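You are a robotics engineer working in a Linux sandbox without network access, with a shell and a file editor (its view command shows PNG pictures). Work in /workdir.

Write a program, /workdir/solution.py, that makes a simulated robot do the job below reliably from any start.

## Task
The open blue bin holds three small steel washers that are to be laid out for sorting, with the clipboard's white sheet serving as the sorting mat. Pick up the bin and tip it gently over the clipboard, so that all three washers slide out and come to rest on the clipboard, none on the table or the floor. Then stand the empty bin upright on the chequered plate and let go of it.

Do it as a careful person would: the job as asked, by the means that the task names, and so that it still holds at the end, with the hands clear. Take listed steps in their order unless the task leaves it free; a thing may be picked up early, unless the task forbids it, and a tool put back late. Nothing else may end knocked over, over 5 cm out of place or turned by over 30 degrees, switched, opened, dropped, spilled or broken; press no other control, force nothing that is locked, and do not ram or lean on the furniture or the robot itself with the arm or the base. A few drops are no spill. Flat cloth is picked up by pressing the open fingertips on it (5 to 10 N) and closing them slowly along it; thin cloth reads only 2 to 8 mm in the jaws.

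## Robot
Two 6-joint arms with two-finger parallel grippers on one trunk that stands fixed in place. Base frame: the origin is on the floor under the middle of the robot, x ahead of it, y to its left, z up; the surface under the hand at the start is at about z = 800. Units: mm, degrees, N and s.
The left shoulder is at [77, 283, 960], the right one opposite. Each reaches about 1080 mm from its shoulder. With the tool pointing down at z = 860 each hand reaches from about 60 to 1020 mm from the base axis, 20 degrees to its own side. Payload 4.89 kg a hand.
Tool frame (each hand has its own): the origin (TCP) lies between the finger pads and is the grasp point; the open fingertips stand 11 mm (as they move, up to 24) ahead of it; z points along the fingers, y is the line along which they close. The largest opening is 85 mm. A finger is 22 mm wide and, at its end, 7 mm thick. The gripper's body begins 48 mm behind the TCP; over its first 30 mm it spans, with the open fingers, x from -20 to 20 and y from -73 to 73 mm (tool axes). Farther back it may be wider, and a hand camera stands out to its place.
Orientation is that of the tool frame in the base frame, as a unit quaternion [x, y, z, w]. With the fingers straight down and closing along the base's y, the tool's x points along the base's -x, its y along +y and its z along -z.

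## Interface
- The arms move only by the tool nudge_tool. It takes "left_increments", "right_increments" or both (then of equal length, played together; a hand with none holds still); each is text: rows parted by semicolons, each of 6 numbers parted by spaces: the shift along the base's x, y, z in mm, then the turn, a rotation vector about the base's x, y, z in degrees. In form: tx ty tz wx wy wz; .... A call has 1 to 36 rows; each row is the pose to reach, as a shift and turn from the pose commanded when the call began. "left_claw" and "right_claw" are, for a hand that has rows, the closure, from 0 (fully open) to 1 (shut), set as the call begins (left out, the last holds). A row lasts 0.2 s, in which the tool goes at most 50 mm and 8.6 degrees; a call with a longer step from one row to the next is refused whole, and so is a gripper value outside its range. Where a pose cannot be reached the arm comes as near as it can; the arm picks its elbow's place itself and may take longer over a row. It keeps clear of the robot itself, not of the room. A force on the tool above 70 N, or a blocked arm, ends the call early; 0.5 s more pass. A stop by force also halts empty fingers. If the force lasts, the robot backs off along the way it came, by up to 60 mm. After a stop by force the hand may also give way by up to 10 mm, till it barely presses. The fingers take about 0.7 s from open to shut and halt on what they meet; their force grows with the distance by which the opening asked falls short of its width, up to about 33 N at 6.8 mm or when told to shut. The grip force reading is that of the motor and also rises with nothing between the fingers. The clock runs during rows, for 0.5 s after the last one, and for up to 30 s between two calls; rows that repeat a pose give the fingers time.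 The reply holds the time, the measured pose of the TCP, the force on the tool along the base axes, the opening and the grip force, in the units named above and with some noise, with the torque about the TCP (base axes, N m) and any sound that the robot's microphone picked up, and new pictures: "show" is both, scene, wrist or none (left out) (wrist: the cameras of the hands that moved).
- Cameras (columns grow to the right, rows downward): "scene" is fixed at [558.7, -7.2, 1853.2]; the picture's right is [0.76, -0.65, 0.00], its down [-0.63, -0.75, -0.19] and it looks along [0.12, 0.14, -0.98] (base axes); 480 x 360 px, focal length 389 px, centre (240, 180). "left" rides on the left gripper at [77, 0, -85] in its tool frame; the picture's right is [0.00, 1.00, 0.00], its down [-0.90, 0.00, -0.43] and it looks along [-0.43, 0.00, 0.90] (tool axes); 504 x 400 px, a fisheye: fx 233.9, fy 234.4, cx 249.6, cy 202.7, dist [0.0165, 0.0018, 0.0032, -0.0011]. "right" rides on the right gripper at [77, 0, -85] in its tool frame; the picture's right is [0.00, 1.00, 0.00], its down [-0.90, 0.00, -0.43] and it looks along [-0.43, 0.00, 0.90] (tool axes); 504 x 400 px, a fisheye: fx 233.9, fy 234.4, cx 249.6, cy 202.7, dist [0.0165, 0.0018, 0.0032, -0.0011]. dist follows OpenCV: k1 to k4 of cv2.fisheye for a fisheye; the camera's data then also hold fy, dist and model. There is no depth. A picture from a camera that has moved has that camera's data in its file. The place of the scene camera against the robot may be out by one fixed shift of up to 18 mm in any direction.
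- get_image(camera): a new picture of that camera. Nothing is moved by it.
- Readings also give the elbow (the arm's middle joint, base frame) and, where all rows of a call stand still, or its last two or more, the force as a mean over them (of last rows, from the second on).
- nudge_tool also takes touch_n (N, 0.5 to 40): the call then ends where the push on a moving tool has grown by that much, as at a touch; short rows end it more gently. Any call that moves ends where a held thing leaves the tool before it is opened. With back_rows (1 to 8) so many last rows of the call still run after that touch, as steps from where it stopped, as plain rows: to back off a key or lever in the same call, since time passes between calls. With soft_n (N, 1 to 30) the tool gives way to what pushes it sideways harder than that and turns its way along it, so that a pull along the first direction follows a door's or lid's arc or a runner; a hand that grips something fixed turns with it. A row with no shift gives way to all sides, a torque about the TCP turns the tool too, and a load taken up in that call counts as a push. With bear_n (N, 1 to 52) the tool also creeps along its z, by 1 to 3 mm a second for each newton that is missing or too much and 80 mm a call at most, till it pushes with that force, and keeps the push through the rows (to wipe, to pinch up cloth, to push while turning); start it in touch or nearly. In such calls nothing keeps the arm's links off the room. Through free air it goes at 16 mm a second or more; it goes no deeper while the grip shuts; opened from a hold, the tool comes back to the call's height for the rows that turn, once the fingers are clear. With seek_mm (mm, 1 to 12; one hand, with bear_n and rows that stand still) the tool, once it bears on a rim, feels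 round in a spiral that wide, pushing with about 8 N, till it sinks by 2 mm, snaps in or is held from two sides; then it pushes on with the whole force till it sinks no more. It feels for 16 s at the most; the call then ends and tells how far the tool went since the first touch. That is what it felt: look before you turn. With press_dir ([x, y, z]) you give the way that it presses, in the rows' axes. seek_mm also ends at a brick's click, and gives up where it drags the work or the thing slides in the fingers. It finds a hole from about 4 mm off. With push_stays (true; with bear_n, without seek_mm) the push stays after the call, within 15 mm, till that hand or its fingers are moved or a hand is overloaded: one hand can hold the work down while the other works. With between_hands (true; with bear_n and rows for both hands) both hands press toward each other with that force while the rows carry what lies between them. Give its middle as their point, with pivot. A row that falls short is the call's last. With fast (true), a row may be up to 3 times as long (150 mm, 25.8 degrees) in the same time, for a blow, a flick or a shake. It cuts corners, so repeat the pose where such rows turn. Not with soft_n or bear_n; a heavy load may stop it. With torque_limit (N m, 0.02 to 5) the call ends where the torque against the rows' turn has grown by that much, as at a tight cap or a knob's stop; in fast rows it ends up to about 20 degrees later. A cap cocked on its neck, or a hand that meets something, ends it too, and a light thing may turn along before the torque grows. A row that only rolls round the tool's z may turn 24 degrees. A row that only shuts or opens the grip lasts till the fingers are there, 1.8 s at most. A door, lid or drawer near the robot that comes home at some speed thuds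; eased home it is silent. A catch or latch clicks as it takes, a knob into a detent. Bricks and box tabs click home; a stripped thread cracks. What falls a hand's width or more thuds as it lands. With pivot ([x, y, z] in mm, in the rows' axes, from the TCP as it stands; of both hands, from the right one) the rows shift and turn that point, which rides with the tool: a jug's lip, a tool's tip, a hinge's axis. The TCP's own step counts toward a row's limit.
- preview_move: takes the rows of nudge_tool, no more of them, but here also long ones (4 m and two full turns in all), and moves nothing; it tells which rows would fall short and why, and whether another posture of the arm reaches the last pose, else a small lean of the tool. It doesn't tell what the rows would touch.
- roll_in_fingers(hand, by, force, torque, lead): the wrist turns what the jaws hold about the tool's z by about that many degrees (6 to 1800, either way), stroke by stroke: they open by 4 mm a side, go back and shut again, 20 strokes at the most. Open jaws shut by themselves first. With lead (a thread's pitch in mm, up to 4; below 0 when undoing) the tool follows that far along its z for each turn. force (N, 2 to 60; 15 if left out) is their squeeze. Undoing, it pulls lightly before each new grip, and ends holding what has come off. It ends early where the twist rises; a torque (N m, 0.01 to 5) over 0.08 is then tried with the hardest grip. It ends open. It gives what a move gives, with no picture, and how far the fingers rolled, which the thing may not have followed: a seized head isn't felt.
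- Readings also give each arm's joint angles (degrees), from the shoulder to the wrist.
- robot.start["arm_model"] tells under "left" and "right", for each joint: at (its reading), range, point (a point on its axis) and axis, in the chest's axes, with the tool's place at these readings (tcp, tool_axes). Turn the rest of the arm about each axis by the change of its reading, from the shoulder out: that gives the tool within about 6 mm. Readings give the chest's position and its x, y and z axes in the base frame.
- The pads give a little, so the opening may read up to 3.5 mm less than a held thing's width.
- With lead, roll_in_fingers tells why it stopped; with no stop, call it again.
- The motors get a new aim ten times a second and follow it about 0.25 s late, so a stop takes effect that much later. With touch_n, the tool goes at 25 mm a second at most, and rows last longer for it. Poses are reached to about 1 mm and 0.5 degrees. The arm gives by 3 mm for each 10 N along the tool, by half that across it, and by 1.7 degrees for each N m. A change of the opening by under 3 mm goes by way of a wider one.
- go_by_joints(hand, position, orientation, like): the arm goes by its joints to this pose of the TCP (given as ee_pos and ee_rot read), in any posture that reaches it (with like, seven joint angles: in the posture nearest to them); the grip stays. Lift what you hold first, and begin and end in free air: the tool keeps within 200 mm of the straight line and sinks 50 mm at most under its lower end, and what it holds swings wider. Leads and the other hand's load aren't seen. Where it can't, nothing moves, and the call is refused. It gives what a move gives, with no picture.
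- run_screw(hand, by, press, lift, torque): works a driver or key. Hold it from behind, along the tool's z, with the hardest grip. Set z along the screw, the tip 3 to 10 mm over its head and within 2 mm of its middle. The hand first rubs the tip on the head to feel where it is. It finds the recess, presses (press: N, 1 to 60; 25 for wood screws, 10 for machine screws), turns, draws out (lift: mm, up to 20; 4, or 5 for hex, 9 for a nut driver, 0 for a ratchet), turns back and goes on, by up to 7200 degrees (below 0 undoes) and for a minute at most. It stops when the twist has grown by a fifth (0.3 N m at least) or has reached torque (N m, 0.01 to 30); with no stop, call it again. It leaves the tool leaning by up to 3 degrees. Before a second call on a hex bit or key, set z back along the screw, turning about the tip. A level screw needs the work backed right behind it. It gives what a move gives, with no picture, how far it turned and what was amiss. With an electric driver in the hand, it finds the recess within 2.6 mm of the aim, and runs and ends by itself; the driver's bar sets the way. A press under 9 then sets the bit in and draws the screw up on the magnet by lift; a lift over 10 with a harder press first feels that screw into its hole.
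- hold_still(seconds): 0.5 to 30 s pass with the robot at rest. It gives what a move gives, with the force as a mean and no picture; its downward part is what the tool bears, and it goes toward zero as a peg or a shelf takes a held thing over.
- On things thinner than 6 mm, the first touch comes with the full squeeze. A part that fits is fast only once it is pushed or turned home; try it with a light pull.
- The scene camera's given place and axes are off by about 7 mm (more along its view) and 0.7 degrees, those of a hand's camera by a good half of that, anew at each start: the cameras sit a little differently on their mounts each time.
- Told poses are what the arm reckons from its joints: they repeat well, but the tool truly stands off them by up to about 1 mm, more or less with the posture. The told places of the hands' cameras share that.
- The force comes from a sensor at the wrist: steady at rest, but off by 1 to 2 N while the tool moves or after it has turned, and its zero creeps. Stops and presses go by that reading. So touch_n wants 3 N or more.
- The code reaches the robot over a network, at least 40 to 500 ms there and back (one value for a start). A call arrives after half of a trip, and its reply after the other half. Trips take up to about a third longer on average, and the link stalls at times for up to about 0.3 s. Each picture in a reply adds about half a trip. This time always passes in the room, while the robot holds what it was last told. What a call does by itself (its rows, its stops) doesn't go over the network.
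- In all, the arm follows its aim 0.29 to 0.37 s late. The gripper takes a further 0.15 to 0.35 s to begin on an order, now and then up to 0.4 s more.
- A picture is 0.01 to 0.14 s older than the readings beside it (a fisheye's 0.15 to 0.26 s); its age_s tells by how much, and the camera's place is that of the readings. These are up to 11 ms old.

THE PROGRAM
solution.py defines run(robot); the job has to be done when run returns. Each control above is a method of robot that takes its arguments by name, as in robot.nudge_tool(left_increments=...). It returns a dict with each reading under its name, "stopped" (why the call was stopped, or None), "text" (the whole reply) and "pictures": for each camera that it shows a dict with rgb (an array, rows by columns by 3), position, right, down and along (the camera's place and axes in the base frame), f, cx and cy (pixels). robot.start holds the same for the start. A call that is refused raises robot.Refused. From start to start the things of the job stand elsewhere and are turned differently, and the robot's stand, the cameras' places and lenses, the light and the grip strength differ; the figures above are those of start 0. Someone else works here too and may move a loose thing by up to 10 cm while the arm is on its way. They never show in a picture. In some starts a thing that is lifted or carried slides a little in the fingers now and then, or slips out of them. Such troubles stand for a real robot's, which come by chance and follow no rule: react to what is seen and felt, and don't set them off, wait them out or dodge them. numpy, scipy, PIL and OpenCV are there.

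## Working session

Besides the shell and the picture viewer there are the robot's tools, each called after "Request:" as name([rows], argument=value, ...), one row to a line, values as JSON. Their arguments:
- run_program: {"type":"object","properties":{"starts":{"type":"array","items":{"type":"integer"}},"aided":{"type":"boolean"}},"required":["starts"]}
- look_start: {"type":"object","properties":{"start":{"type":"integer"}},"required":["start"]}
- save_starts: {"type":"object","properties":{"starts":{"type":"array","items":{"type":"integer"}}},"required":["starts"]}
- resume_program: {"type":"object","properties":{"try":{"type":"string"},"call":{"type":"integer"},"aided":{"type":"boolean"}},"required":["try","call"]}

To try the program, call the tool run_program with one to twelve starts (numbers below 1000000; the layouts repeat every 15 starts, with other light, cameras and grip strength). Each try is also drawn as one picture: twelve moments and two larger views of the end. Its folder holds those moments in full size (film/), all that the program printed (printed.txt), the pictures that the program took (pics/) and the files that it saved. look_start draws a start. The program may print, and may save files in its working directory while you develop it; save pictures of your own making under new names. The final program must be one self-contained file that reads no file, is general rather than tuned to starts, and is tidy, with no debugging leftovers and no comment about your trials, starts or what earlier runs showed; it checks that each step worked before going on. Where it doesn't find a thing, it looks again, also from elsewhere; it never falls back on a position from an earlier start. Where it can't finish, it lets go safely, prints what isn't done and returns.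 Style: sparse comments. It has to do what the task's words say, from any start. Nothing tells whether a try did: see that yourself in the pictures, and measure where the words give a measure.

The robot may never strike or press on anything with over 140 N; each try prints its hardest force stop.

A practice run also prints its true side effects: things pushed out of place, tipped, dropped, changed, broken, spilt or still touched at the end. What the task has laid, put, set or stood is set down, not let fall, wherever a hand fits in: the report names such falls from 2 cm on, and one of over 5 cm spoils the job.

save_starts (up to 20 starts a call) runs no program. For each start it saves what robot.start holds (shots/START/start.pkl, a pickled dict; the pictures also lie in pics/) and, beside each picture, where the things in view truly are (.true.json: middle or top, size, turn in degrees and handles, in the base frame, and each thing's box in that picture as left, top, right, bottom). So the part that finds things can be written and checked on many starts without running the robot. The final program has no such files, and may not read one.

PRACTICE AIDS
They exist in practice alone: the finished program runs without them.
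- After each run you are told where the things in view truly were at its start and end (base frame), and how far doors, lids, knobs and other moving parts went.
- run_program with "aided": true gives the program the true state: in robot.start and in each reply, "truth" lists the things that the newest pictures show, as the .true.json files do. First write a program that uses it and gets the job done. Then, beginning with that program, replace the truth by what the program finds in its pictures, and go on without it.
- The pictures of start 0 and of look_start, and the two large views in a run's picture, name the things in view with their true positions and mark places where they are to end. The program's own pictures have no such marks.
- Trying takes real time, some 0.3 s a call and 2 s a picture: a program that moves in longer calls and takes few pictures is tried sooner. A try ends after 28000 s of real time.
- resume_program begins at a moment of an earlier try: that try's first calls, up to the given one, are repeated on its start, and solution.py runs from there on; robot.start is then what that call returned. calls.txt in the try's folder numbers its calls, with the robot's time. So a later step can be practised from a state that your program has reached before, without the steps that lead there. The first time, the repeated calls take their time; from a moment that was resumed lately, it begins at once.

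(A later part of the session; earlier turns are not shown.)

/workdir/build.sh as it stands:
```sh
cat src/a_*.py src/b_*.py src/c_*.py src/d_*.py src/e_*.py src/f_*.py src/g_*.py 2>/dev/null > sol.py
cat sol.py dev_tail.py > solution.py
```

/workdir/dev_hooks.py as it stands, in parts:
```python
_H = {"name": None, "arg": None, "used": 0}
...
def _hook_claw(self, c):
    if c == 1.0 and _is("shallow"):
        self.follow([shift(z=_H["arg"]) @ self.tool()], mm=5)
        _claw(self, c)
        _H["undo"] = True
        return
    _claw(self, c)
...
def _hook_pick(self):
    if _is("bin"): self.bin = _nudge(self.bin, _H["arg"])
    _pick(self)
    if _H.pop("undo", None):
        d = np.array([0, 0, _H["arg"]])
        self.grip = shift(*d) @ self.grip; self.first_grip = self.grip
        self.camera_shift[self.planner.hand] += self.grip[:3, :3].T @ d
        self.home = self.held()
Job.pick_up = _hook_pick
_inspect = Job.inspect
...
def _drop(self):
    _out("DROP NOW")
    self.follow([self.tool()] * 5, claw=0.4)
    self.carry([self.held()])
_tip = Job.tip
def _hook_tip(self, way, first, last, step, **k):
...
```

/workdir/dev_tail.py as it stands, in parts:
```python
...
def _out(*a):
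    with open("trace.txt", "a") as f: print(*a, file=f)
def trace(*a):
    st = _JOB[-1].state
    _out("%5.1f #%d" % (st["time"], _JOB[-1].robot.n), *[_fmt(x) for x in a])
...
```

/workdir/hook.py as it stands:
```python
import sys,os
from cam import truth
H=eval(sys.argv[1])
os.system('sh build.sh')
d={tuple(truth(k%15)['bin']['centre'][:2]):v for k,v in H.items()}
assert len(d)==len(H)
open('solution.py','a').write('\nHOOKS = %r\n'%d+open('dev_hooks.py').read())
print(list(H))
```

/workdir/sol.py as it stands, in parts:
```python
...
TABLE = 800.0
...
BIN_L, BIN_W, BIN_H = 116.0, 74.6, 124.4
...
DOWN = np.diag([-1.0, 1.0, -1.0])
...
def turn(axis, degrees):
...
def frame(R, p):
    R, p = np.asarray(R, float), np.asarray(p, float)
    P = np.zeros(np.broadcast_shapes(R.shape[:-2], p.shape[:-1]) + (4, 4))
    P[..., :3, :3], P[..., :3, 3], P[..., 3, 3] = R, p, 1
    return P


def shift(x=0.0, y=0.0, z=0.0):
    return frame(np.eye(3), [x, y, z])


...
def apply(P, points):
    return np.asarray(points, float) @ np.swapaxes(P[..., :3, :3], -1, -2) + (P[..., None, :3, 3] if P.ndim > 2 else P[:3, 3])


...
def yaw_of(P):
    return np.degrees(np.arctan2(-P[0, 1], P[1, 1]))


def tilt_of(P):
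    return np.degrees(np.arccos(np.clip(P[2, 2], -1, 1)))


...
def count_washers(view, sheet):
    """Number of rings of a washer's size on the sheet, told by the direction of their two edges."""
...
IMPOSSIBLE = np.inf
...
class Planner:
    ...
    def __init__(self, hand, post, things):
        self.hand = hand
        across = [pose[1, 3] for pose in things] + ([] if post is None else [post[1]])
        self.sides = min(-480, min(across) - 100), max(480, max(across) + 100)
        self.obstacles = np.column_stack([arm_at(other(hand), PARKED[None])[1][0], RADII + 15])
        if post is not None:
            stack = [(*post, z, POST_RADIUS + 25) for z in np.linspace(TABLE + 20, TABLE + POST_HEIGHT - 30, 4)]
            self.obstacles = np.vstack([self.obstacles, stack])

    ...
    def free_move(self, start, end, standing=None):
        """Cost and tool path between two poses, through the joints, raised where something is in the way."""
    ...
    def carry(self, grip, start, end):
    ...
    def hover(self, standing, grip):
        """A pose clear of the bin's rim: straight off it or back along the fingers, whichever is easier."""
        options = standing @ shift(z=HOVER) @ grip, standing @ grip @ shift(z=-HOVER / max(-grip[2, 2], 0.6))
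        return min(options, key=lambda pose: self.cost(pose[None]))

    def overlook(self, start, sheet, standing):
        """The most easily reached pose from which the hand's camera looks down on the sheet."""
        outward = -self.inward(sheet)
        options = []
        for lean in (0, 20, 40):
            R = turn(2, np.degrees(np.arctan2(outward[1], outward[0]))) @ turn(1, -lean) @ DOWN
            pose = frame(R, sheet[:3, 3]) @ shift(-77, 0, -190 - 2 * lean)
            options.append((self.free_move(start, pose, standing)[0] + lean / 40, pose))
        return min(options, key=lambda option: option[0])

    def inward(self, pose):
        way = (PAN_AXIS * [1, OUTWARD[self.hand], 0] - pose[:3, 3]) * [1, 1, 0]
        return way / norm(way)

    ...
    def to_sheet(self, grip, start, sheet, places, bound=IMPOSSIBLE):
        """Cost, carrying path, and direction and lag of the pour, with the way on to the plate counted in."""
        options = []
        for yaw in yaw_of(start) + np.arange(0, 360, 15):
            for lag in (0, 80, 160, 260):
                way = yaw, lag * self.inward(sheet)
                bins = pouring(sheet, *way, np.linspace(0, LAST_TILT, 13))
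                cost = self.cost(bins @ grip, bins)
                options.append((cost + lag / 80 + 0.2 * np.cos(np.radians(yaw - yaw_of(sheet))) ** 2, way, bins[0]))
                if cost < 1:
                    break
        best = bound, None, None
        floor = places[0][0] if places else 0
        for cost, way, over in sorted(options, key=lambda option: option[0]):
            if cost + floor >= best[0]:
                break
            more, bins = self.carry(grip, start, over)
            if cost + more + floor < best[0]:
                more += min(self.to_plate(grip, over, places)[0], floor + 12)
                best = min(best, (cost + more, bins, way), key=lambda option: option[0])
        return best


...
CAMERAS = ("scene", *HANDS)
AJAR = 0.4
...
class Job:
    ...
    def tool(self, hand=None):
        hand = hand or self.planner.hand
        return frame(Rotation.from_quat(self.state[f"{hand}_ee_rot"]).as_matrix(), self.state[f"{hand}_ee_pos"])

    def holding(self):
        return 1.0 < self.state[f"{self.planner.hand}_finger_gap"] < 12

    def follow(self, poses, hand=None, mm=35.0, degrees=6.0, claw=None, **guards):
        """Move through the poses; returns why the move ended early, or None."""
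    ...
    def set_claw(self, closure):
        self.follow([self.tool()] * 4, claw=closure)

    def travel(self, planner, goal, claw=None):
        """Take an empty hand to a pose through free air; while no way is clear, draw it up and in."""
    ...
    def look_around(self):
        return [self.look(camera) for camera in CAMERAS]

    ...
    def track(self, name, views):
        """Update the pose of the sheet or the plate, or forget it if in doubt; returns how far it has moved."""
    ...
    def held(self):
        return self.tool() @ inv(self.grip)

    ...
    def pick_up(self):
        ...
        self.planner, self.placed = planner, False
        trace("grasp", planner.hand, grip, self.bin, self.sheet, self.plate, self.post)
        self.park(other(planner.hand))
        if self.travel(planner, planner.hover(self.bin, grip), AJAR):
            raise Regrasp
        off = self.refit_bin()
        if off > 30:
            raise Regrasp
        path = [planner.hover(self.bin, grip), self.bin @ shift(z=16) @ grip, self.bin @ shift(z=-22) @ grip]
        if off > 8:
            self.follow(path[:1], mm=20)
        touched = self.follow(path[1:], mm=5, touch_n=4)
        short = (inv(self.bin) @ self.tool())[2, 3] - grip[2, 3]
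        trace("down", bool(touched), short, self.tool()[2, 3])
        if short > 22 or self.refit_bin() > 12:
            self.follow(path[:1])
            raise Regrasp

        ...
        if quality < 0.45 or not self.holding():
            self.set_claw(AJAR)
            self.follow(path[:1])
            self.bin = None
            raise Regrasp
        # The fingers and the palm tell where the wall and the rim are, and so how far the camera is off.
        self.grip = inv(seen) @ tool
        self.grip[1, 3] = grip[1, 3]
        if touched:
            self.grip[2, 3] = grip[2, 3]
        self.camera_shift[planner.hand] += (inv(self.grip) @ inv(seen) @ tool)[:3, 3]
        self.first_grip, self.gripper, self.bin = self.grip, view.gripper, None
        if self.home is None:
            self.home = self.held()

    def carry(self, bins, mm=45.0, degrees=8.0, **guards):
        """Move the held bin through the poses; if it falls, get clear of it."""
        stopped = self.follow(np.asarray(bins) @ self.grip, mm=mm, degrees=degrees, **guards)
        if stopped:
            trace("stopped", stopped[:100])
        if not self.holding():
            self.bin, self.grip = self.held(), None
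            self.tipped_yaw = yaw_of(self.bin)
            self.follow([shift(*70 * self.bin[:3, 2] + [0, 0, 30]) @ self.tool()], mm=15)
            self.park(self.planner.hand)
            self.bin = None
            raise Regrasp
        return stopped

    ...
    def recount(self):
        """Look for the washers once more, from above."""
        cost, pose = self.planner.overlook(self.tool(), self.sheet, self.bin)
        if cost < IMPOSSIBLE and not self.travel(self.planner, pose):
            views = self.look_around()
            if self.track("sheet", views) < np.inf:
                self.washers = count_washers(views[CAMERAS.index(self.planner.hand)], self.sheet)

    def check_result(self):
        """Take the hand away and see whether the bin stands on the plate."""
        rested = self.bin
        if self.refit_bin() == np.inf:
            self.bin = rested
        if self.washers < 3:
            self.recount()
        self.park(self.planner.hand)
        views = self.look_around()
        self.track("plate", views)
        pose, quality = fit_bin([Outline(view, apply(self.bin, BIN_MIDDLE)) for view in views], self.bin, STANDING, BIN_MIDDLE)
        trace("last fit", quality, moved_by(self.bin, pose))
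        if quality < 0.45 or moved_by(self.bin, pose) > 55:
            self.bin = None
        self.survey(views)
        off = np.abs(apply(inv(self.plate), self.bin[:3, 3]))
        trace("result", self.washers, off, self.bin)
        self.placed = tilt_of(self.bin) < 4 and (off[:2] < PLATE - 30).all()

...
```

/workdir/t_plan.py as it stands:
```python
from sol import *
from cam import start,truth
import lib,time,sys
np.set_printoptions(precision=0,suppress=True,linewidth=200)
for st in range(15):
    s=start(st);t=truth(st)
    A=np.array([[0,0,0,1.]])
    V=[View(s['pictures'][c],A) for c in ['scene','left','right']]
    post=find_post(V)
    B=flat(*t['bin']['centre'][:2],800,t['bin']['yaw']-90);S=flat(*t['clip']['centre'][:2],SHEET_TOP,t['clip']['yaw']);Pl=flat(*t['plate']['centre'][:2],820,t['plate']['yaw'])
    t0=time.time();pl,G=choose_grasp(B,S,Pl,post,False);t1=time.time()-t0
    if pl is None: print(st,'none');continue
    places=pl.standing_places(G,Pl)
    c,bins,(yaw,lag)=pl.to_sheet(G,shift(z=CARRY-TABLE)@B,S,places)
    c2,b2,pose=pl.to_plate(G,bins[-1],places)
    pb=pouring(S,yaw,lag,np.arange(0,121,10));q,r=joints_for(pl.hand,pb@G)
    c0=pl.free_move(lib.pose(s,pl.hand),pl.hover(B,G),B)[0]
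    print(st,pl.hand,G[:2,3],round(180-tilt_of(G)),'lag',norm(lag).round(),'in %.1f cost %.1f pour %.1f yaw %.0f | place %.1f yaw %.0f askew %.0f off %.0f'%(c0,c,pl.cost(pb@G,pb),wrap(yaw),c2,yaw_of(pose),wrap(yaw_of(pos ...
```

View /workdir/v/m.png

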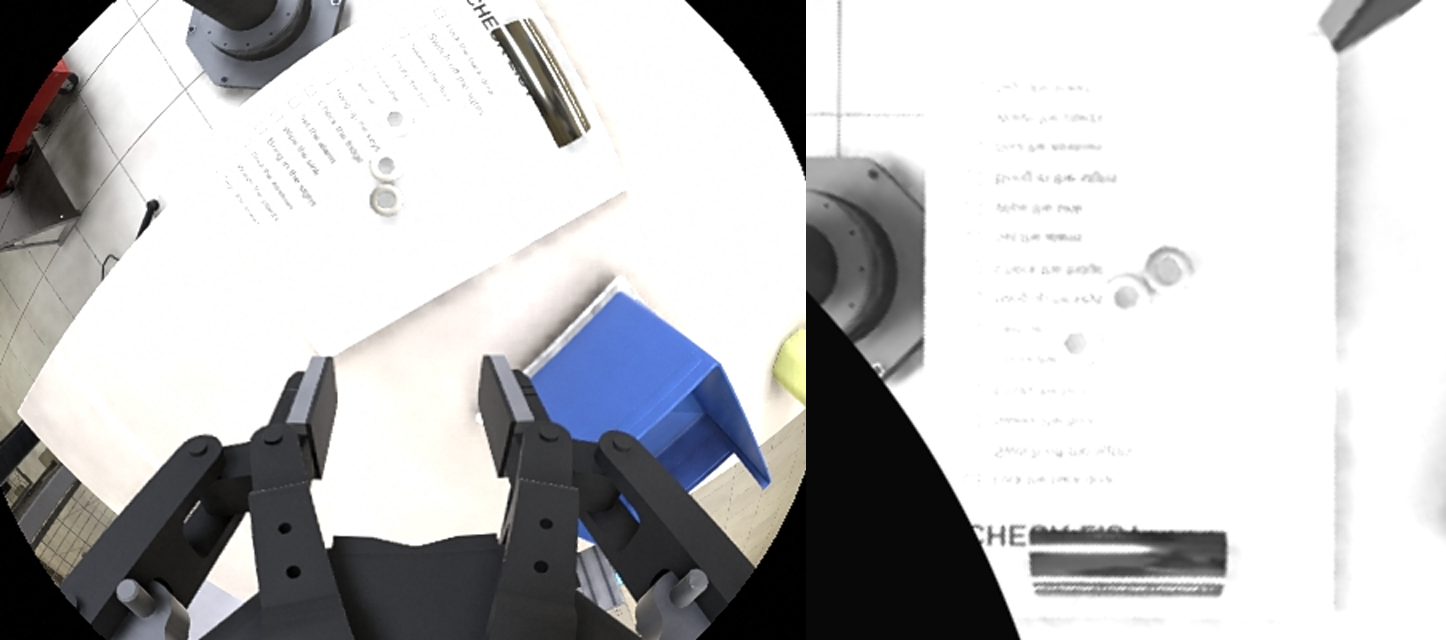

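```bash
cd /workdir && cp -r src src_v3 && python3 - <<'E'
import re
def sub(f,a,b):
    s=open(f).read(); assert s.count(a)==1,(f,a,s.count(a)); open(f,'w').write(s.replace(a,b))
g='src/g_job.py';p='src/f_plan.py'
sub(g,'''    def holding(self):
        return 1.0 < self.state[f"{self.planner.hand}_finger_gap"] < 12
''','''    def gap(self):
        return self.state[f"{self.planner.hand}_finger_gap"]

    def holding(self):
        return 1 < self.gap() < 12
''')
sub(g,'''        if not self.holding():
            self.bin, self.grip = self.held(), None
            self.tipped_yaw = yaw_of(self.bin)
            self.follow([shift(*70 * self.bin[:3, 2] + [0, 0, 30]) @ self.tool()], mm=15)
''','''        if self.gap() >= 12:
            self.set_claw(1.0)
        if not self.holding():
            self.bin, self.grip = self.held(), None
            self.tipped_yaw = yaw_of(self.bin)
            if self.gap() >= 12:
                self.set_claw(AJAR)
            self.follow([shift(*70 * self.bin[:3, 2] + [0, 0, 30]) @ self.tool()], mm=15)
''')
sub(g,'''        path = [planner.hover(self.bin, grip), self.bin @ shift(z=16) @ grip, self.bin @ shift(z=-22) @ grip]
''','''        upright = tilt_of(self.bin) < 45
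        path = [planner.hover(self.bin, grip), *(self.bin @ shift(z=z) @ grip for z in (16, -22 if upright else 4))]
''')
sub(g,'''        if touched:
            self.grip[2, 3] = grip[2, 3]
''','''        if touched and tilt_of(seen) < 3:
            self.grip[2, 3] = np.median([self.grip[2, 3], grip[2, 3], tool[2, 3] - TABLE])
''')
sub(g,'''        """Look for the washers once more, from above."""
        cost, pose = self.planner.overlook(self.tool(), self.sheet, self.bin)
        if cost < IMPOSSIBLE and not self.travel(self.planner, pose):
            views = self.look_around()
            if self.track("sheet", views) < np.inf:
                self.washers = count_washers(views[CAMERAS.index(self.planner.hand)], self.sheet)
''','''        """While washers are missing, look for them from above, at changing angles against the glare."""
        for lean in (20, 0, 40):
            if self.washers >= 3 or self.sheet is None:
                return
            pose = self.planner.overlook(self.sheet, lean)
            if self.planner.free_move(self.tool(), pose, self.bin)[0] < 3 and not self.travel(self.planner, pose):
                views = self.look_around()
                if self.track("sheet", views) < np.inf:
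                    self.washers = max(self.washers, count_washers(views[CAMERAS.index(self.planner.hand)], self.sheet))
                    trace("recount", lean, self.washers)
''')
sub(g,'''        if self.washers < 3:
            self.recount()
''','''        self.recount()
''')
sub(p,'''    def overlook(self, start, sheet, standing):
        """The most easily reached pose from which the hand's camera looks down on the sheet."""
        outward = -self.inward(sheet)
        options = []
        for lean in (0, 20, 40):
            R = turn(2, np.degrees(np.arctan2(outward[1], outward[0]))) @ turn(1, -lean) @ DOWN
            pose = frame(R, sheet[:3, 3]) @ shift(-77, 0, -190 - 2 * lean)
            options.append((self.free_move(start, pose, standing)[0] + lean / 40, pose))
        return min(options, key=lambda option: option[0])
''','''    def overlook(self, sheet, lean):
        """A tool pose from which the hand's camera looks down on the sheet."""
        outward = -self.inward(sheet)
        R = turn(2, np.degrees(np.arctan2(outward[1], outward[0]))) @ turn(1, -lean) @ DOWN
        return frame(R, sheet[:3, 3]) @ shift(-77, 0, -190 - 2 * lean)
''')
sub(p,'''        self.hand = hand
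''','''        self.hand = hand
        self.known_table = cv2.convexHull(np.float32([pose[:2, 3] for pose in things]))
''')
sub(p,'''                options.append((cost + lag / 80 + 0.2 * np.cos(np.radians(yaw - yaw_of(sheet))) ** 2, way, bins[0]))
''','''                across = np.cos(np.radians(yaw - yaw_of(sheet))) ** 2
                overhang = max(0, -cv2.pointPolygonTest(self.known_table, tuple(bins[0, :2, 3] - 120 * bins[0, :2, 0]), True))
                options.append((cost + lag / 80 + across / 5 + overhang / OVH, way, bins[0]))
''')
E
for o in 100000 100 60 40; do echo OVH $o; sh build.sh; echo "OVH=$o" >> sol.py; python3 t_plan.py | cut -c1-200; done
```

```text
OVH 100000
0 left [-15.  72.] 38 lag 0.0 in 0.1 cost 1.9 pour 0.6 yaw 90 | place 0.4 yaw 49 askew 0 off 0 [ -18.    4.   85.   73.   20. -157.] [ 36.  27. 128. 128. 120. -48.] reach 217 0.6s
1 left [-15.  72.] 38 lag 0.0 in 0.1 cost 4.9 pour 0.7 yaw 75 | place 3.5 yaw -26 askew 0 off 0 [  -2.   14.   75.   69.   19. -155.] [ 45.  34. 113. 123. 122. -54.] reach 169 1.0s
2 left [-40.  72.] 38 lag 0.0 in 0.2 cost 5.3 pour 0.3 yaw 90 | place 4.0 yaw 35 askew -45 off 0 [ -25.    5.   85.   60.   26. -163.] [ 30.  28. 117. 115. 122. -53.] reach 216 1.3s
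3 left [-15.  72.] 38 lag 0.0 in 0.1 cost 5.1 pour 0.7 yaw 60 | place 3.5 yaw 11 askew 30 off 0 [   4.   18.   80.   53.   27. -164.] [ 49.  37.  99. 109. 126. -67.] reach 193 1.1s
4 left [-40. -72.] 38 lag 80.0 in 0.1 cost 4.5 pour 0.6 yaw 135 | place 1.3 yaw -38 askew 0 off 0 [-27.  13.  63.  69.  20. -43.] [ 13.  40. 133. 236. 109. -23.] reach 119 1.3s
5 left [-15. -72.] 38 lag 0.0 in 0.1 cost 5.9 pour 0.5 yaw 75 | place 4.4 yaw 13 askew 90 off 0 [  -5.   33.   54.   48.   22. -159.] [ 33.  49.  80. 105. 126. -68.] reach 90 1.4s
6 left [-15.  72.] 38 lag 0.0 in 0.1 cost 2.3 pour 0.7 yaw 90 | place 0.6 yaw 20 askew 0 off 0 [ -17.   11.   78.   72.   18. -155.] [ 32.  32. 118. 126. 121. -51.] reach 181 0.5s
7 left [-15.  72.] 38 lag 0.0 in 0.1 cost 3.2 pour 0.7 yaw 75 | place 1.5 yaw 77 askew 0 off 0 [ -12.    5.   93.   62.   28. -164.] [ 42.  24. 119. 115. 123. -57.] reach 252 0.8s
8 left [-15.  72.] 38 lag 0.0 in 0.1 cost 6.0 pour 0.9 yaw 75 | place 4.0 yaw 22 askew -60 off 0 [ -12.   10.   89.   58.   28. -165.] [ 37.  30. 111. 112. 125. -63.] reach 234 1.7s
9 left [-40. -72.] 38 lag 80.0 in 0.1 cost 5.1 pour 0.9 yaw 150 | place 1.2 yaw -80 askew 0 off 0 [-25.  10.  65.  67.  36. -28.] [  8.  38. 142. 257. 103. -11.] reach 128 1.8s
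10 left [-15. -72.] 38 lag 0.0 in 0.1 cost 3.3 pour 0.5 yaw 75 | place 1.8 yaw -54 askew -0 off 0 [  -6.   22.   70.   55.   23. -160.] [ 36.  39.  96. 111. 125. -64.] reach 149 0.9s
11 left [-15.  72.] 38 lag 0.0 in 0.3 cost 5.5 pour 0.8 yaw 120 | place 3.6 yaw 58 askew -30 off 0 [ -47.   11.   79.   72.   18. -155.] [  2.  32. 119. 126. 121. -51.] reach 184 1.1s
12 left [-40. -72.] 38 lag 160.0 in 0.1 cost 3.7 pour 0.5 yaw -180 | place 0.7 yaw 91 askew 0 off 0 [24. 38. 35. 54. 76. 10.] [ 52.  55.  87. 217. 141.  34.] reach 38 0.6s
13 left [-15. -72.] 38 lag 0.0 in 0.1 cost 1.9 pour 0.5 yaw 75 | place 0.5 yaw 19 askew 0 off 0 [  -6.   27.   64.   52.   22. -160.] [ 35.  43.  89. 108. 125. -66.] reach 123 0.6s
14 left [-15. -72.] 38 lag 0.0 in 0.1 cost 6.1 pour 0.6 yaw 90 | place 4.7 yaw 62 askew 60 off 0 [ -19.   21.   69.   61.   20. -158.] [ 25.  38. 101. 116. 124. -60.] reach 145 2.0s
OVH 100
0 left [-15.  72.] 38 lag 0.0 in 0.1 cost 2.7 pour 0.6 yaw 90 | place 0.4 yaw 49 askew 0 off 0 [ -18.    4.   85.   73.   20. -157.] [ 36.  27. 128. 128. 120. -48.] reach 217 0.6s
1 left [-15.  72.] 38 lag 0.0 in 0.1 cost 6.0 pour 0.7 yaw 75 | place 3.5 yaw -26 askew 0 off 0 [  -2.   14.   75.   69.   19. -155.] [ 45.  34. 113. 123. 122. -54.] reach 169 1.4s
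2 left [-40.  72.] 38 lag 0.0 in 0.2 cost 6.1 pour 0.3 yaw 90 | place 4.0 yaw 35 askew -45 off 0 [ -25.    5.   85.   60.   26. -163.] [ 30.  28. 117. 115. 122. -53.] reach 216 1.1s
3 left [-15.  72.] 38 lag 0.0 in 0.1 cost 6.2 pour 0.7 yaw 60 | place 3.5 yaw 11 askew 30 off 0 [   4.   18.   80.   53.   27. -164.] [ 49.  37.  99. 109. 126. -67.] reach 193 1.0s
4 left [-40. -72.] 38 lag 80.0 in 0.1 cost 4.7 pour 0.6 yaw 135 | place 1.3 yaw -38 askew 0 off 0 [-27.  13.  63.  69.  20. -43.] [ 13.  40. 133. 236. 109. -23.] reach 119 1.1s
5 left [-15. -72.] 38 lag 0.0 in 0.1 cost 6.4 pour 0.5 yaw 75 | place 4.4 yaw 13 askew 90 off 0 [  -5.   33.   54.   48.   22. -159.] [ 33.  49.  80. 105. 126. -68.] reach 90 1.3s
6 left [-15.  72.] 38 lag 0.0 in 0.1 cost 2.7 pour 0.7 yaw 90 | place 0.6 yaw 20 askew 0 off 0 [ -17.   11.   78.   72.   18. -155.] [ 32.  32. 118. 126. 121. -51.] reach 181 0.6s
7 left [-15.  72.] 38 lag 0.0 in 0.1 cost 4.4 pour 0.7 yaw 75 | place 1.5 yaw 77 askew 0 off 0 [ -12.    5.   93.   62.   28. -164.] [ 42.  24. 119. 115. 123. -57.] reach 252 1.1s
8 left [-15.  72.] 38 lag 0.0 in 0.1 cost 6.6 pour 1.0 yaw 90 | place 4.1 yaw 22 askew -60 off 0 [ -13.    9.   77.   80.   15. -150.] [ 36.  33. 124. 134. 120. -47.] reach 176 1.3s
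9 left [-40. -72.] 38 lag 80.0 in 0.1 cost 5.1 pour 0.9 yaw 150 | place 1.2 yaw -80 askew 0 off 0 [-25.  10.  65.  67.  36. -28.] [  8.  38. 142. 257. 103. -11.] reach 128 1.5s
10 left [-15. -72.] 38 lag 0.0 in 0.1 cost 4.2 pour 0.5 yaw 75 | place 1.8 yaw -54 askew -0 off 0 [  -6.   22.   70.   55.   23. -160.] [ 36.  39.  96. 111. 125. -64.] reach 149 1.3s
11 left [-15.  72.] 38 lag 0.0 in 0.3 cost 5.5 pour 0.8 yaw 120 | place 3.6 yaw 58 askew -30 off 0 [ -47.   11.   79.   72.   18. -155.] [  2.  32. 119. 126. 121. -51.] reach 184 1.1s
12 left [-40. -72.] 38 lag 160.0 in 0.1 cost 4.0 pour 0.5 yaw -180 | place 0.7 yaw 91 askew 0 off 0 [24. 38. 35. 54. 76. 10.] [ 52.  55.  87. 217. 141.  34.] reach 38 0.6s
13 left [-15. -72.] 38 lag 0.0 in 0.1 cost 2.8 pour 0.5 yaw 75 | place 0.5 yaw 19 askew 0 off 0 [  -6.   27.   64.   52.   22. -160.] [ 35.  43.  89. 108. 125. -66.] reach 123 0.9s
14 left [-15. -72.] 38 lag 0.0 in 0.1 cost 6.9 pour 0.6 yaw 90 | place 4.7 yaw 62 askew 60 off 0 [ -19.   21.   69.   61.   20. -158.] [ 25.  38. 101. 116. 124. -60.] reach 145 2.2s
OVH 60
0 left [-15.  72.] 38 lag 0.0 in 0.1 cost 3.2 pour 0.6 yaw 90 | place 0.4 yaw 49 askew 0 off 0 [ -18.    4.   85.   73.   20. -157.] [ 36.  27. 128. 128. 120. -48.] reach 217 0.8s
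1 left [-40.  72.] 38 lag 80.0 in 0.1 cost 5.9 pour 0.6 yaw 150 | place 2.3 yaw -26 askew 0 off 0 [32. 21. 39. 54. 89.  1.] [ 37.  53. 128. 250.  97.   4.] reach 47 1.5s
2 left [-40.  72.] 38 lag 0.0 in 0.2 cost 6.7 pour 0.3 yaw 90 | place 4.0 yaw 35 askew -45 off 0 [ -25.    5.   85.   60.   26. -163.] [ 30.  28. 117. 115. 122. -53.] reach 216 1.5s
3 left [-15.  72.] 38 lag 0.0 in 0.1 cost 7.0 pour 0.7 yaw 60 | place 3.5 yaw 11 askew 30 off 0 [   4.   18.   80.   53.   27. -164.] [ 49.  37.  99. 109. 126. -67.] reach 193 1.2s
4 left [-40. -72.] 38 lag 80.0 in 0.1 cost 4.8 pour 0.6 yaw 135 | place 1.3 yaw -38 askew 0 off 0 [-27.  13.  63.  69.  20. -43.] [ 13.  40. 133. 236. 109. -23.] reach 119 1.1s
5 left [-15. -72.] 38 lag 0.0 in 0.1 cost 6.7 pour 0.5 yaw 75 | place 4.4 yaw 13 askew 90 off 0 [  -5.   33.   54.   48.   22. -159.] [ 33.  49.  80. 105. 126. -68.] reach 90 1.3s
6 left [-15.  72.] 38 lag 0.0 in 0.1 cost 2.9 pour 0.7 yaw 90 | place 0.6 yaw 20 askew 0 off 0 [ -17.   11.   78.   72.   18. -155.] [ 32.  32. 118. 126. 121. -51.] reach 181 0.7s
7 left [-40.  72.] 38 lag 0.0 in 0.1 cost 4.5 pour 0.5 yaw 90 | place 1.6 yaw 77 askew 0 off 0 [ -14.    3.   77.   77.   17. -152.] [ 42.  32. 131. 135. 117. -41.] reach 177 0.9s
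8 left [-15.  72.] 38 lag 0.0 in 0.1 cost 6.9 pour 1.0 yaw 90 | place 4.1 yaw 22 askew -60 off 0 [ -13.    9.   77.   80.   15. -150.] [ 36.  33. 124. 134. 120. -47.] reach 176 1.0s
9 left [-40. -72.] 38 lag 80.0 in 0.1 cost 5.1 pour 0.9 yaw 150 | place 1.2 yaw -80 askew 0 off 0 [-25.  10.  65.  67.  36. -28.] [  8.  38. 142. 257. 103. -11.] reach 128 1.1s
10 left [-40. -72.] 38 lag 0.0 in 0.1 cost 3.7 pour 0.8 yaw 120 | place 1.4 yaw -54 askew -0 off 0 [-16.  14.  41.  60.  16. -47.] [ 27.  52. 133. 230. 110. -27.] reach 51 0.9s
11 left [-15.  72.] 38 lag 0.0 in 0.3 cost 5.5 pour 0.8 yaw 120 | place 3.6 yaw 58 askew -30 off 0 [ -47.   11.   79.   72.   18. -155.] [  2.  32. 119. 126. 121. -51.] reach 184 0.9s
12 left [-40. -72.] 38 lag 160.0 in 0.1 cost 4.1 pour 0.5 yaw -180 | place 0.7 yaw 91 askew 0 off 0 [24. 38. 35. 54. 76. 10.] [ 52.  55.  87. 217. 141.  34.] reach 38 0.4s
13 left [-15. -72.] 38 lag 0.0 in 0.1 cost 3.4 pour 0.5 yaw 75 | place 0.5 yaw 19 askew 0 off 0 [  -6.   27.   64.   52.   22. -160.] [ 35.  43.  89. 108. 125. -66.] reach 123 0.8s
14 left [-40.  72.] 38 lag 0.0 in 0.2 cost 6.2 pour 0.6 yaw -180 | place 3.5 yaw 2 askew 0 off 0 [12. 14. 41. 55. 82.  5.] [ 32.  52. 131. 251. 122.  17.] reach 52 1.5s
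OVH 40
0 left [-40.  72.] 38 lag 0.0 in 0.1 cost 2.9 pour 0.7 yaw 120 | place 0.6 yaw 49 askew 0 off 0 [-15.   5.  58.  66.  17. -41.] [ 32.  43. 147. 245. 107. -23.] reach 101 0.9s
1 left [-40.  72.] 38 lag 80.0 in 0.1 cost 5.9 pour 0.6 yaw 150 | place 2.3 yaw -26 askew 0 off 0 [32. 21. 39. 54. 89.  1.] [ 37.  53. 128. 250.  97.   4.] reach 47 1.4s
2 left [-40.  72.] 38 lag 0.0 in 0.2 cost 7.2 pour 0.8 yaw 135 | place 4.4 yaw 35 askew -45 off 0 [-15.   8.  48.  60.  31. -30.] [ 23.  48. 145. 257. 103. -14.] reach 71 1.2s
3 left [-40.  72.] 38 lag 0.0 in 0.1 cost 6.8 pour 0.8 yaw 105 | place 4.0 yaw 11 askew 30 off 0 [  8.  17.  21.  49.  25. -39.] [ 46.  63. 129. 238. 108. -18.] reach 13 1.3s
4 left [-40. -72.] 38 lag 80.0 in 0.1 cost 4.9 pour 0.6 yaw 135 | place 1.3 yaw -38 askew 0 off 0 [-27.  13.  63.  69.  20. -43.] [ 13.  40. 133. 236. 109. -23.] reach 119 1.1s
5 left [-15. -72.] 38 lag 0.0 in 0.1 cost 7.2 pour 0.5 yaw 75 | place 4.4 yaw 13 askew 90 off 0 [  -5.   33.   54.   48.   22. -159.] [ 33.  49.  80. 105. 126. -68.] reach 90 1.7s
6 left [-15.  72.] 38 lag 0.0 in 0.1 cost 3.2 pour 0.7 yaw 90 | place 0.6 yaw 20 askew 0 off 0 [ -17.   11.   78.   72.   18. -155.] [ 32.  32. 118. 126. 121. -51.] reach 181 0.6s
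7 left [-40.  72.] 38 lag 0.0 in 0.1 cost 5.0 pour 0.7 yaw 120 | place 1.9 yaw 77 askew 0 off 0 [ -6.   6.  54.  63.  26. -34.] [ 37.  45. 147. 256. 104. -17.] reach 87 0.9s
8 left [-40.  72.] 38 lag 0.0 in 0.1 cost 6.3 pour 0.5 yaw 120 | place 4.4 yaw 22 askew -60 off 0 [ -8.  11.  44.  60.  24. -38.] [ 33.  50. 140. 246. 106. -19.] reach 61 1.0s
9 left [-40. -72.] 38 lag 80.0 in 0.1 cost 5.1 pour 0.9 yaw 150 | place 1.2 yaw -80 askew 0 off 0 [-25.  10.  65.  67.  36. -28.] [  8.  38. 142. 257. 103. -11.] reach 128 1.2s
10 left [-40. -72.] 38 lag 0.0 in 0.1 cost 3.7 pour 0.8 yaw 120 | place 1.4 yaw -54 askew -0 off 0 [-16.  14.  41.  60.  16. -47.] [ 27.  52. 133. 230. 110. -27.] reach 51 1.0s
11 left [-15.  72.] 38 lag 0.0 in 0.3 cost 5.5 pour 0.8 yaw 120 | place 3.6 yaw 58 askew -30 off 0 [ -47.   11.   79.   72.   18. -155.] [  2.  32. 119. 126. 121. -51.] reach 184 0.8s
12 left [-40. -72.] 38 lag 160.0 in 0.1 cost 4.3 pour 0.5 yaw -180 | place 0.7 yaw 91 askew 0 off 0 [24. 38. 35. 54. 76. 10.] [ 52.  55.  87. 217. 141.  34.] reach 38 0.5s
13 left [-40.  72.] 38 lag 0.0 in 0.1 cost 3.0 pour 0.5 yaw 120 | place 0.9 yaw 19 askew 0 off 0 [ -6.   9.  47.  60.  25. -35.] [ 35.  49. 142. 250. 105. -17.] reach 67 1.0s
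14 left [-40.  72.] 38 lag 0.0 in 0.2 cost 6.2 pour 0.6 yaw -180 | place 3.5 yaw 2 askew 0 off 0 [12. 14. 41. 55. 82.  5.] [ 32.  52. 131. 251. 122.  17.] reach 52 1.5s
```

```bash
cd /workdir && python3 - <<'E'
def sub(f,a,b):
    s=open(f).read(); assert s.count(a)==1,(f,a,s.count(a)); open(f,'w').write(s.replace(a,b))
p='src/f_plan.py'
sub(p,'''        self.known_table = cv2.convexHull(np.float32([pose[:2, 3] for pose in things]))
''','''        self.nearest = min(pose[0, 3] for pose in things)  # the table may end just short of this
''')
sub(p,'''                overhang = max(0, -cv2.pointPolygonTest(self.known_table, tuple(bins[0, :2, 3] - 120 * bins[0, :2, 0]), True))
                options.append((cost + lag / 80 + across / 5 + overhang / OVH, way, bins[0]))
''','''                overhang = max(0, self.nearest - apply(bins[0], [-BIN_L, 0, 0])[0])
                options.append((cost + lag / 80 + across / 5 + (overhang / 50) ** 2, way, bins[0]))
''')
E
sh build.sh; python3 t_plan.py | cut -c1-200; python3 t_top.py
```

```text
0 left [-15.  72.] 38 lag 0.0 in 0.1 cost 1.9 pour 0.6 yaw 90 | place 0.4 yaw 49 askew 0 off 0 [ -18.    4.   85.   73.   20. -157.] [ 36.  27. 128. 128. 120. -48.] reach 217 0.7s
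1 left [-15.  72.] 38 lag 0.0 in 0.1 cost 5.5 pour 0.7 yaw 75 | place 3.5 yaw -26 askew 0 off 0 [  -2.   14.   75.   69.   19. -155.] [ 45.  34. 113. 123. 122. -54.] reach 169 1.3s
2 left [-40.  72.] 38 lag 0.0 in 0.2 cost 5.3 pour 0.3 yaw 90 | place 4.0 yaw 35 askew -45 off 0 [ -25.    5.   85.   60.   26. -163.] [ 30.  28. 117. 115. 122. -53.] reach 216 1.1s
3 right [-15. -72.] 38 lag 0.0 in 1.2 cost 5.9 pour 0.6 yaw -75 | place 0.5 yaw -19 askew 0 off 0 [  -8.    9.   86.   63.   24. -162.] [ 42.  28. 115. 118. 123. -57.] reach 217 1.2s
4 left [-40. -72.] 38 lag 80.0 in 0.1 cost 4.5 pour 0.6 yaw 135 | place 1.3 yaw -38 askew 0 off 0 [-27.  13.  63.  69.  20. -43.] [ 13.  40. 133. 236. 109. -23.] reach 119 0.9s
5 left [-15. -72.] 38 lag 0.0 in 0.1 cost 6.2 pour 0.5 yaw 75 | place 4.4 yaw 13 askew 90 off 0 [  -5.   33.   54.   48.   22. -159.] [ 33.  49.  80. 105. 126. -68.] reach 90 0.9s
6 left [-15.  72.] 38 lag 0.0 in 0.1 cost 2.3 pour 0.7 yaw 90 | place 0.6 yaw 20 askew 0 off 0 [ -17.   11.   78.   72.   18. -155.] [ 32.  32. 118. 126. 121. -51.] reach 181 0.4s
7 left [-40.  72.] 38 lag 0.0 in 0.1 cost 2.9 pour 0.5 yaw 90 | place 1.6 yaw 77 askew 0 off 0 [ -14.    3.   77.   77.   17. -152.] [ 42.  32. 131. 135. 117. -41.] reach 177 0.6s
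8 left [-15.  72.] 38 lag 0.0 in 0.1 cost 6.0 pour 1.0 yaw 90 | place 4.1 yaw 22 askew -60 off 0 [ -13.    9.   77.   80.   15. -150.] [ 36.  33. 124. 134. 120. -47.] reach 176 0.9s
9 left [-40. -72.] 38 lag 80.0 in 0.1 cost 5.1 pour 0.9 yaw 150 | place 1.2 yaw -80 askew 0 off 0 [-25.  10.  65.  67.  36. -28.] [  8.  38. 142. 257. 103. -11.] reach 128 1.2s
10 left [-15. -72.] 38 lag 0.0 in 0.1 cost 4.0 pour 0.5 yaw 75 | place 1.8 yaw -54 askew -0 off 0 [  -6.   22.   70.   55.   23. -160.] [ 36.  39.  96. 111. 125. -64.] reach 149 1.0s
11 left [-15.  72.] 38 lag 0.0 in 0.3 cost 5.5 pour 0.8 yaw 120 | place 3.6 yaw 58 askew -30 off 0 [ -47.   11.   79.   72.   18. -155.] [  2.  32. 119. 126. 121. -51.] reach 184 0.9s
12 left [-40. -72.] 38 lag 160.0 in 0.1 cost 3.7 pour 0.5 yaw -180 | place 0.7 yaw 91 askew 0 off 0 [24. 38. 35. 54. 76. 10.] [ 52.  55.  87. 217. 141.  34.] reach 38 0.4s
13 left [-15. -72.] 38 lag 0.0 in 0.1 cost 2.5 pour 0.5 yaw 75 | place 0.5 yaw 19 askew 0 off 0 [  -6.   27.   64.   52.   22. -160.] [ 35.  43.  89. 108. 125. -66.] reach 123 1.0s
14 left [-15. -72.] 38 lag 0.0 in 0.1 cost 6.1 pour 0.6 yaw 90 | place 4.7 yaw 62 askew 60 off 0 [ -19.   21.   69.   61.   20. -158.] [ 25.  38. 101. 116. 124. -60.] reach 145 1.8s
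```

View /workdir/v/m.png

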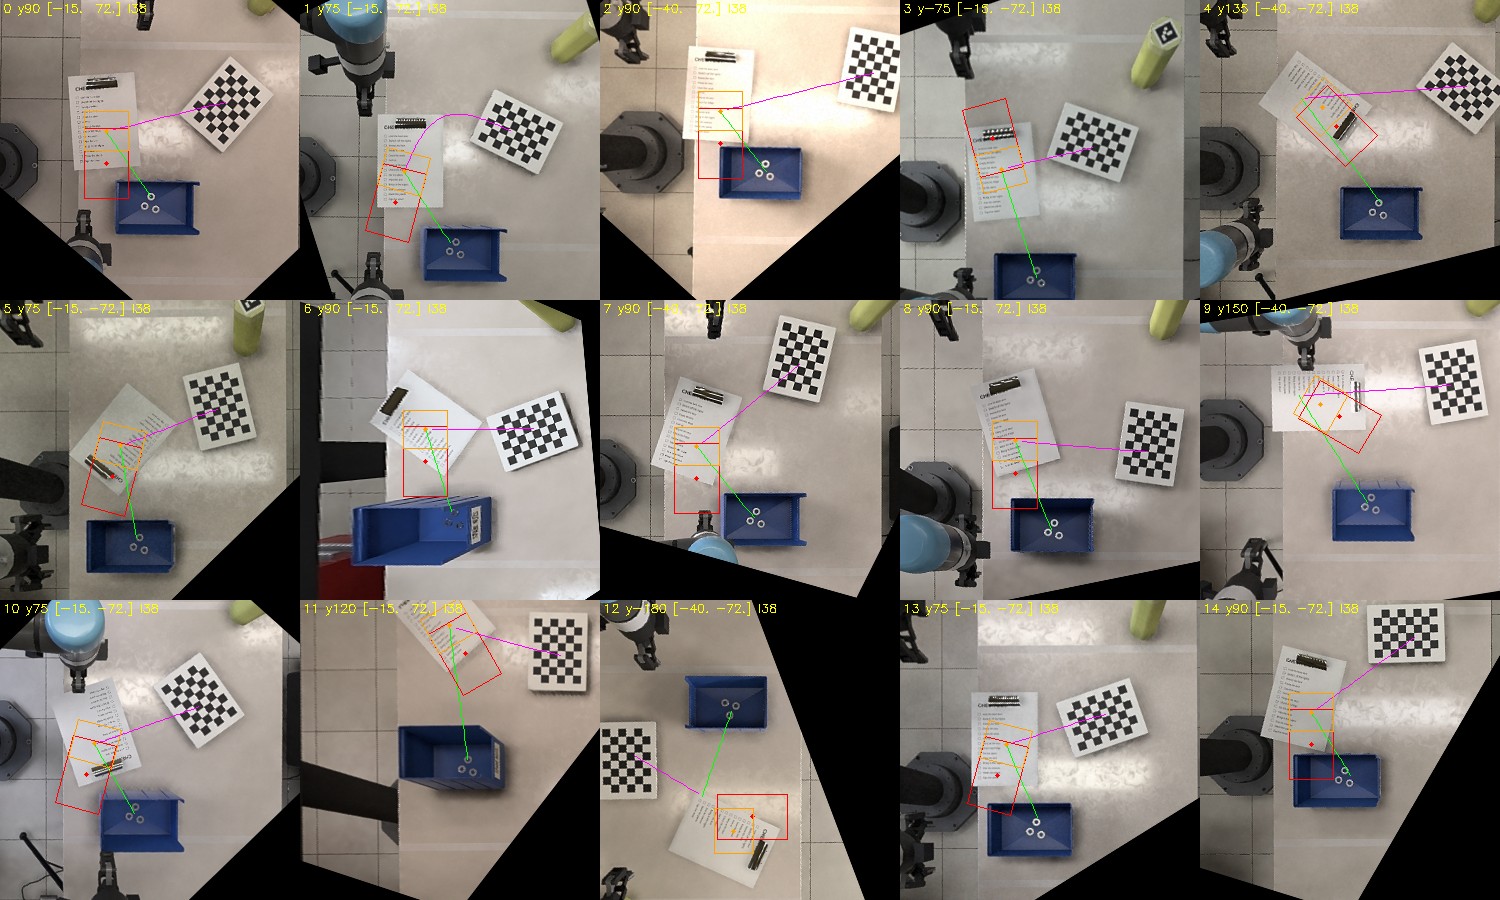

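```bash
cd /workdir && python3 - <<'E'
def sub(f,a,b):
    s=open(f).read(); assert s.count(a)==1,(f,a,s.count(a)); open(f,'w').write(s.replace(a,b))
h='dev_hooks.py'
sub(h,'''    if _H.pop("undo", None):
        d = np.array([0, 0, _H["arg"]])
        self.grip = shift(*d) @ self.grip; self.first_grip = self.grip
        self.camera_shift[self.planner.hand] += self.grip[:3, :3].T @ d
        self.home = self.held()
''','')
sub(h,'''        _H["undo"] = True
''','')
sub(h,'''    self.follow([self.tool()] * 5, claw=0.4)
    self.carry([self.held()])
''','''    self.follow([self.tool()] * 3, claw=0.8)
    self.follow([self.tool()] * 3, claw=1.0)
    _out("GAP", self.gap())
    self.carry([self.held()])
''')
E
sh build.sh
```

```text
(no output)
```

Request:
run_program(starts=[48], aided=true)

```text
start 48: the program ran to its end; ended at 82 s after 46 calls; force stops 0; side effects: none; picture: runs/018_start48/film.png
truly, at the start (base frame, mm): parts bin middle [680.0, -375.0, 862.0], turned 90.0 degrees; clipboard middle [570.0, -35.0, 809.0], turned 6.0 degrees; washer middle [695.0, -395.0, 805.0], turned -90.0 degrees; washer middle [680.0, -355.0, 805.0], turned -90.0 degrees; washer middle [660.0, -385.0, 805.0], turned -90.0 degrees; chequered calibration plate middle [856.0, 47.0, 810.0], turned -19.0 degrees; upper clamp knob middle [539.0, -745.0, 1109.0], turned to 0.0 degrees (shut 0.0, open 180.0)
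truly, at the end (base frame, mm): parts bin middle [842.0, 50.0, 882.0], turned 102.0 degrees; clipboard middle [570.0, -35.0, 809.0], turned 6.0 degrees; washer middle [603.0, -69.0, 806.0], turned -44.0 degrees; washer middle [561.0, -43.0, 806.0], turned -14.0 degrees; washer middle [582.0, -56.0, 806.0], turned 20.0 degrees; chequered calibration plate middle [856.0, 47.0, 810.0], turned -19.0 degrees
truly, parts that move: upper clamp knob turns from 0 (shut) to 180 (open) degrees: 0 at the start, 0 to 0 on the way, 0 at the end
```

```bash
cd /workdir; cat runs/018_start48/trace.txt; cat runs/018_start48/printed.txt
```

```text
  0.0 #0 find bin 0.87 <675 -367 y-0>
  0.0 #0 find sheet 1.02 <570 -32 y5>
  0.0 #0 find plate 1.20 <854 48 y161>
  0.0 #0 grasp left <-40 72 93.7 y-180.0 t142.0 r0.0> <675 -367 y-0> <570 -32 y5> <854 48 y161> [985.0, 262.5]
  0.0 #0 travel right 0.00
           TRUE parts bin [680.0, -375.0, 862.0] 90.0 0
           TRUE clipboard [570.0, -35.0, 809.0] 6.0 0
           TRUE chequered [856.0, 47.0, 810.0] -19.0 0
  7.6 #1 travel left 0.15
 16.4 #4 refit 0.99 <683 -373 794.5 y0.3 t1.2 r1.2>
 21.9 #6 down True 4.82 894.20
 21.9 #7 refit 0.99 <684 -375 793.7 y-0.0 t0.7 r-0.2>
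 24.8 #9 closed 1.00 <683 -375 794.6 y-0.3 t0.3 r0.1> <-42 71 101.0 y-179.3 t142.2 r-0.1> 3.20
           TRUE parts bin [682.0, -373.0, 920.0] 91.0 3
 27.2 #13 hold 0.89 <686 -370 857.3 y-0.0 t2.4 r2.4> <-44 72 95.3 y-179.3 t141.7 r0.8>
 27.2 #13 track sheet 0.52 0.52 <570 -40 y6>
 27.2 #13 to sheet 6.43 (59.98 [-0.0, 0.0, -0.0])
           TRUE parts bin [554.0, -86.0, 925.0] 151.0 1
 32.5 #17 hold 0.85 <558 -81 861.7 y59.4 t1.2 r-0.3> <-49 72 95.6 y-179.0 t141.1 r0.8>
 32.5 #17 track sheet 0.12 0.12 <570 -40 y6>
           TRUE parts bin [545.0, -100.0, 972.0] 150.0 38
 37.8 #21 hold 0.86 <528 -131 920.3 y60.2 t39.6 r0.2> <-47 72 94.2 y-179.3 t140.7 r1.0>
 37.8 #21 track sheet 0.28 0.28 <570 -36 y6>
           TRUE parts bin [542.0, -101.0, 969.0] 150.0 75
 42.6 #25 hold 0.96 <513 -152 948.3 y60.2 t76.0 r0.2> <-46 72 93.6 y-179.1 t140.9 r0.9>
 42.6 #25 track sheet 0.32 0.32 <570 -32 y6>
           TRUE parts bin [584.0, -27.0, 952.0] 149.0 118
 51.1 #27 hold 0.96 <556 -74 978.9 y59.8 t118.8 r0.0> <-44 72 92.4 y-179.4 t141.1 r1.2>
           TRUE parts bin [542.0, -98.0, 979.0] 149.0 75
 54.2 #29 hold 0.96 <513 -149 959.4 y59.9 t76.4 r-0.4> <-46 72 93.0 y-179.1 t140.9 r0.8>
 54.2 #29 washers 3 118.78
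           TRUE parts bin [553.0, -78.0, 923.0] 151.0 1
 57.8 #33 hold 0.87 <558 -71 859.9 y59.9 t0.2 r-0.0> <-48 72 95.8 y-179.0 t141.4 r1.0>
 57.8 #33 track plate 0.99 0.99 <850 52 y161>
 57.8 #33 to plate 3.36 <850 52 y11>
           TRUE parts bin [843.0, 52.0, 924.0] 102.0 2
 62.7 #37 hold 0.84 <850 53 860.7 y11.4 t0.8 r0.1> <-45 72 96.5 y-179.5 t141.7 r0.6>
 62.7 #37 track plate 0.13 0.13 <850 52 y161>
           TRUE parts bin [842.0, 51.0, 883.0] 102.0 0
 67.7 #38 stopped stopped in row 14 (left hand): the force on the tool changed by as much as was asked; the commanded 
 67.7 #38 lowered True <848 51 819.0 y11.6 t0.9 r-0.9>
 72.1 #41 refit 0.99 <844 51 820.7 y12.0 t0.4 r-0.2>
 72.1 #41 travel left 0.00
 81.0 #46 track plate 0.05 0.05 <850 52 y161>
 81.0 #46 last fit 1.00 8.19
 81.0 #46 result 3 [5.0, 2.7, 0.7] <844 51 820.7 y12.0 t0.4 r-0.2>
```

View /workdir/runs/018_start48/film.png

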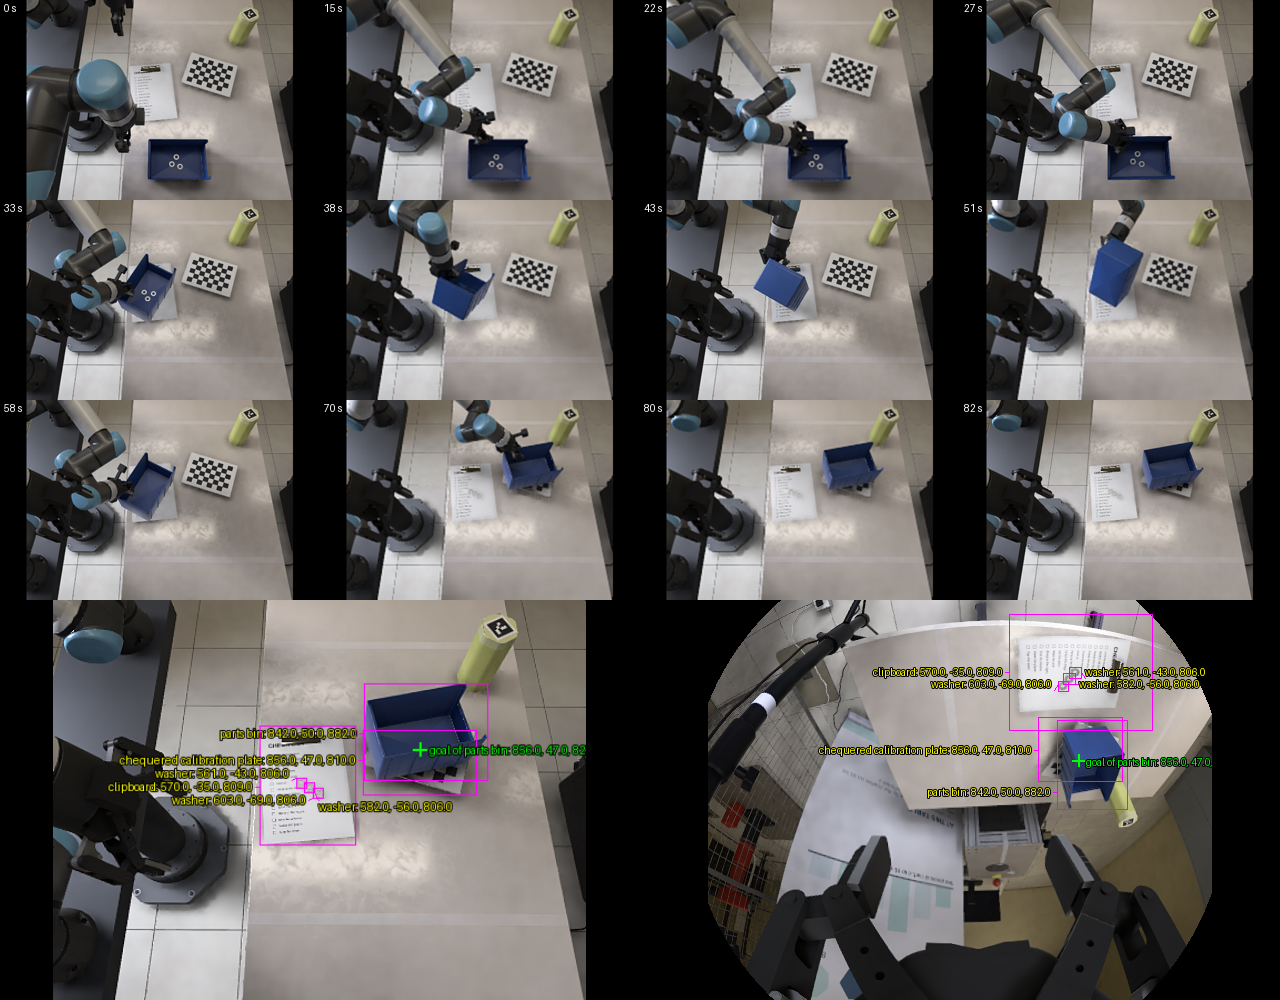

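```bash
cd /workdir && python3 hook.py "{45:('droptilt',40),46:('droptilt',60),47:('droptilt',76),49:('droptilt',100),50:('droptilt',118),51:('shallow',20),52:('shallow',28),53:('count',0),54:('droptilt',90),55:('droptilt',110),56:('dropcarry',(True,.5)),57:('droptilt',76)}"
```

```text
[45, 46, 47, 49, 50, 51, 52, 53, 54, 55, 56, 57]
```

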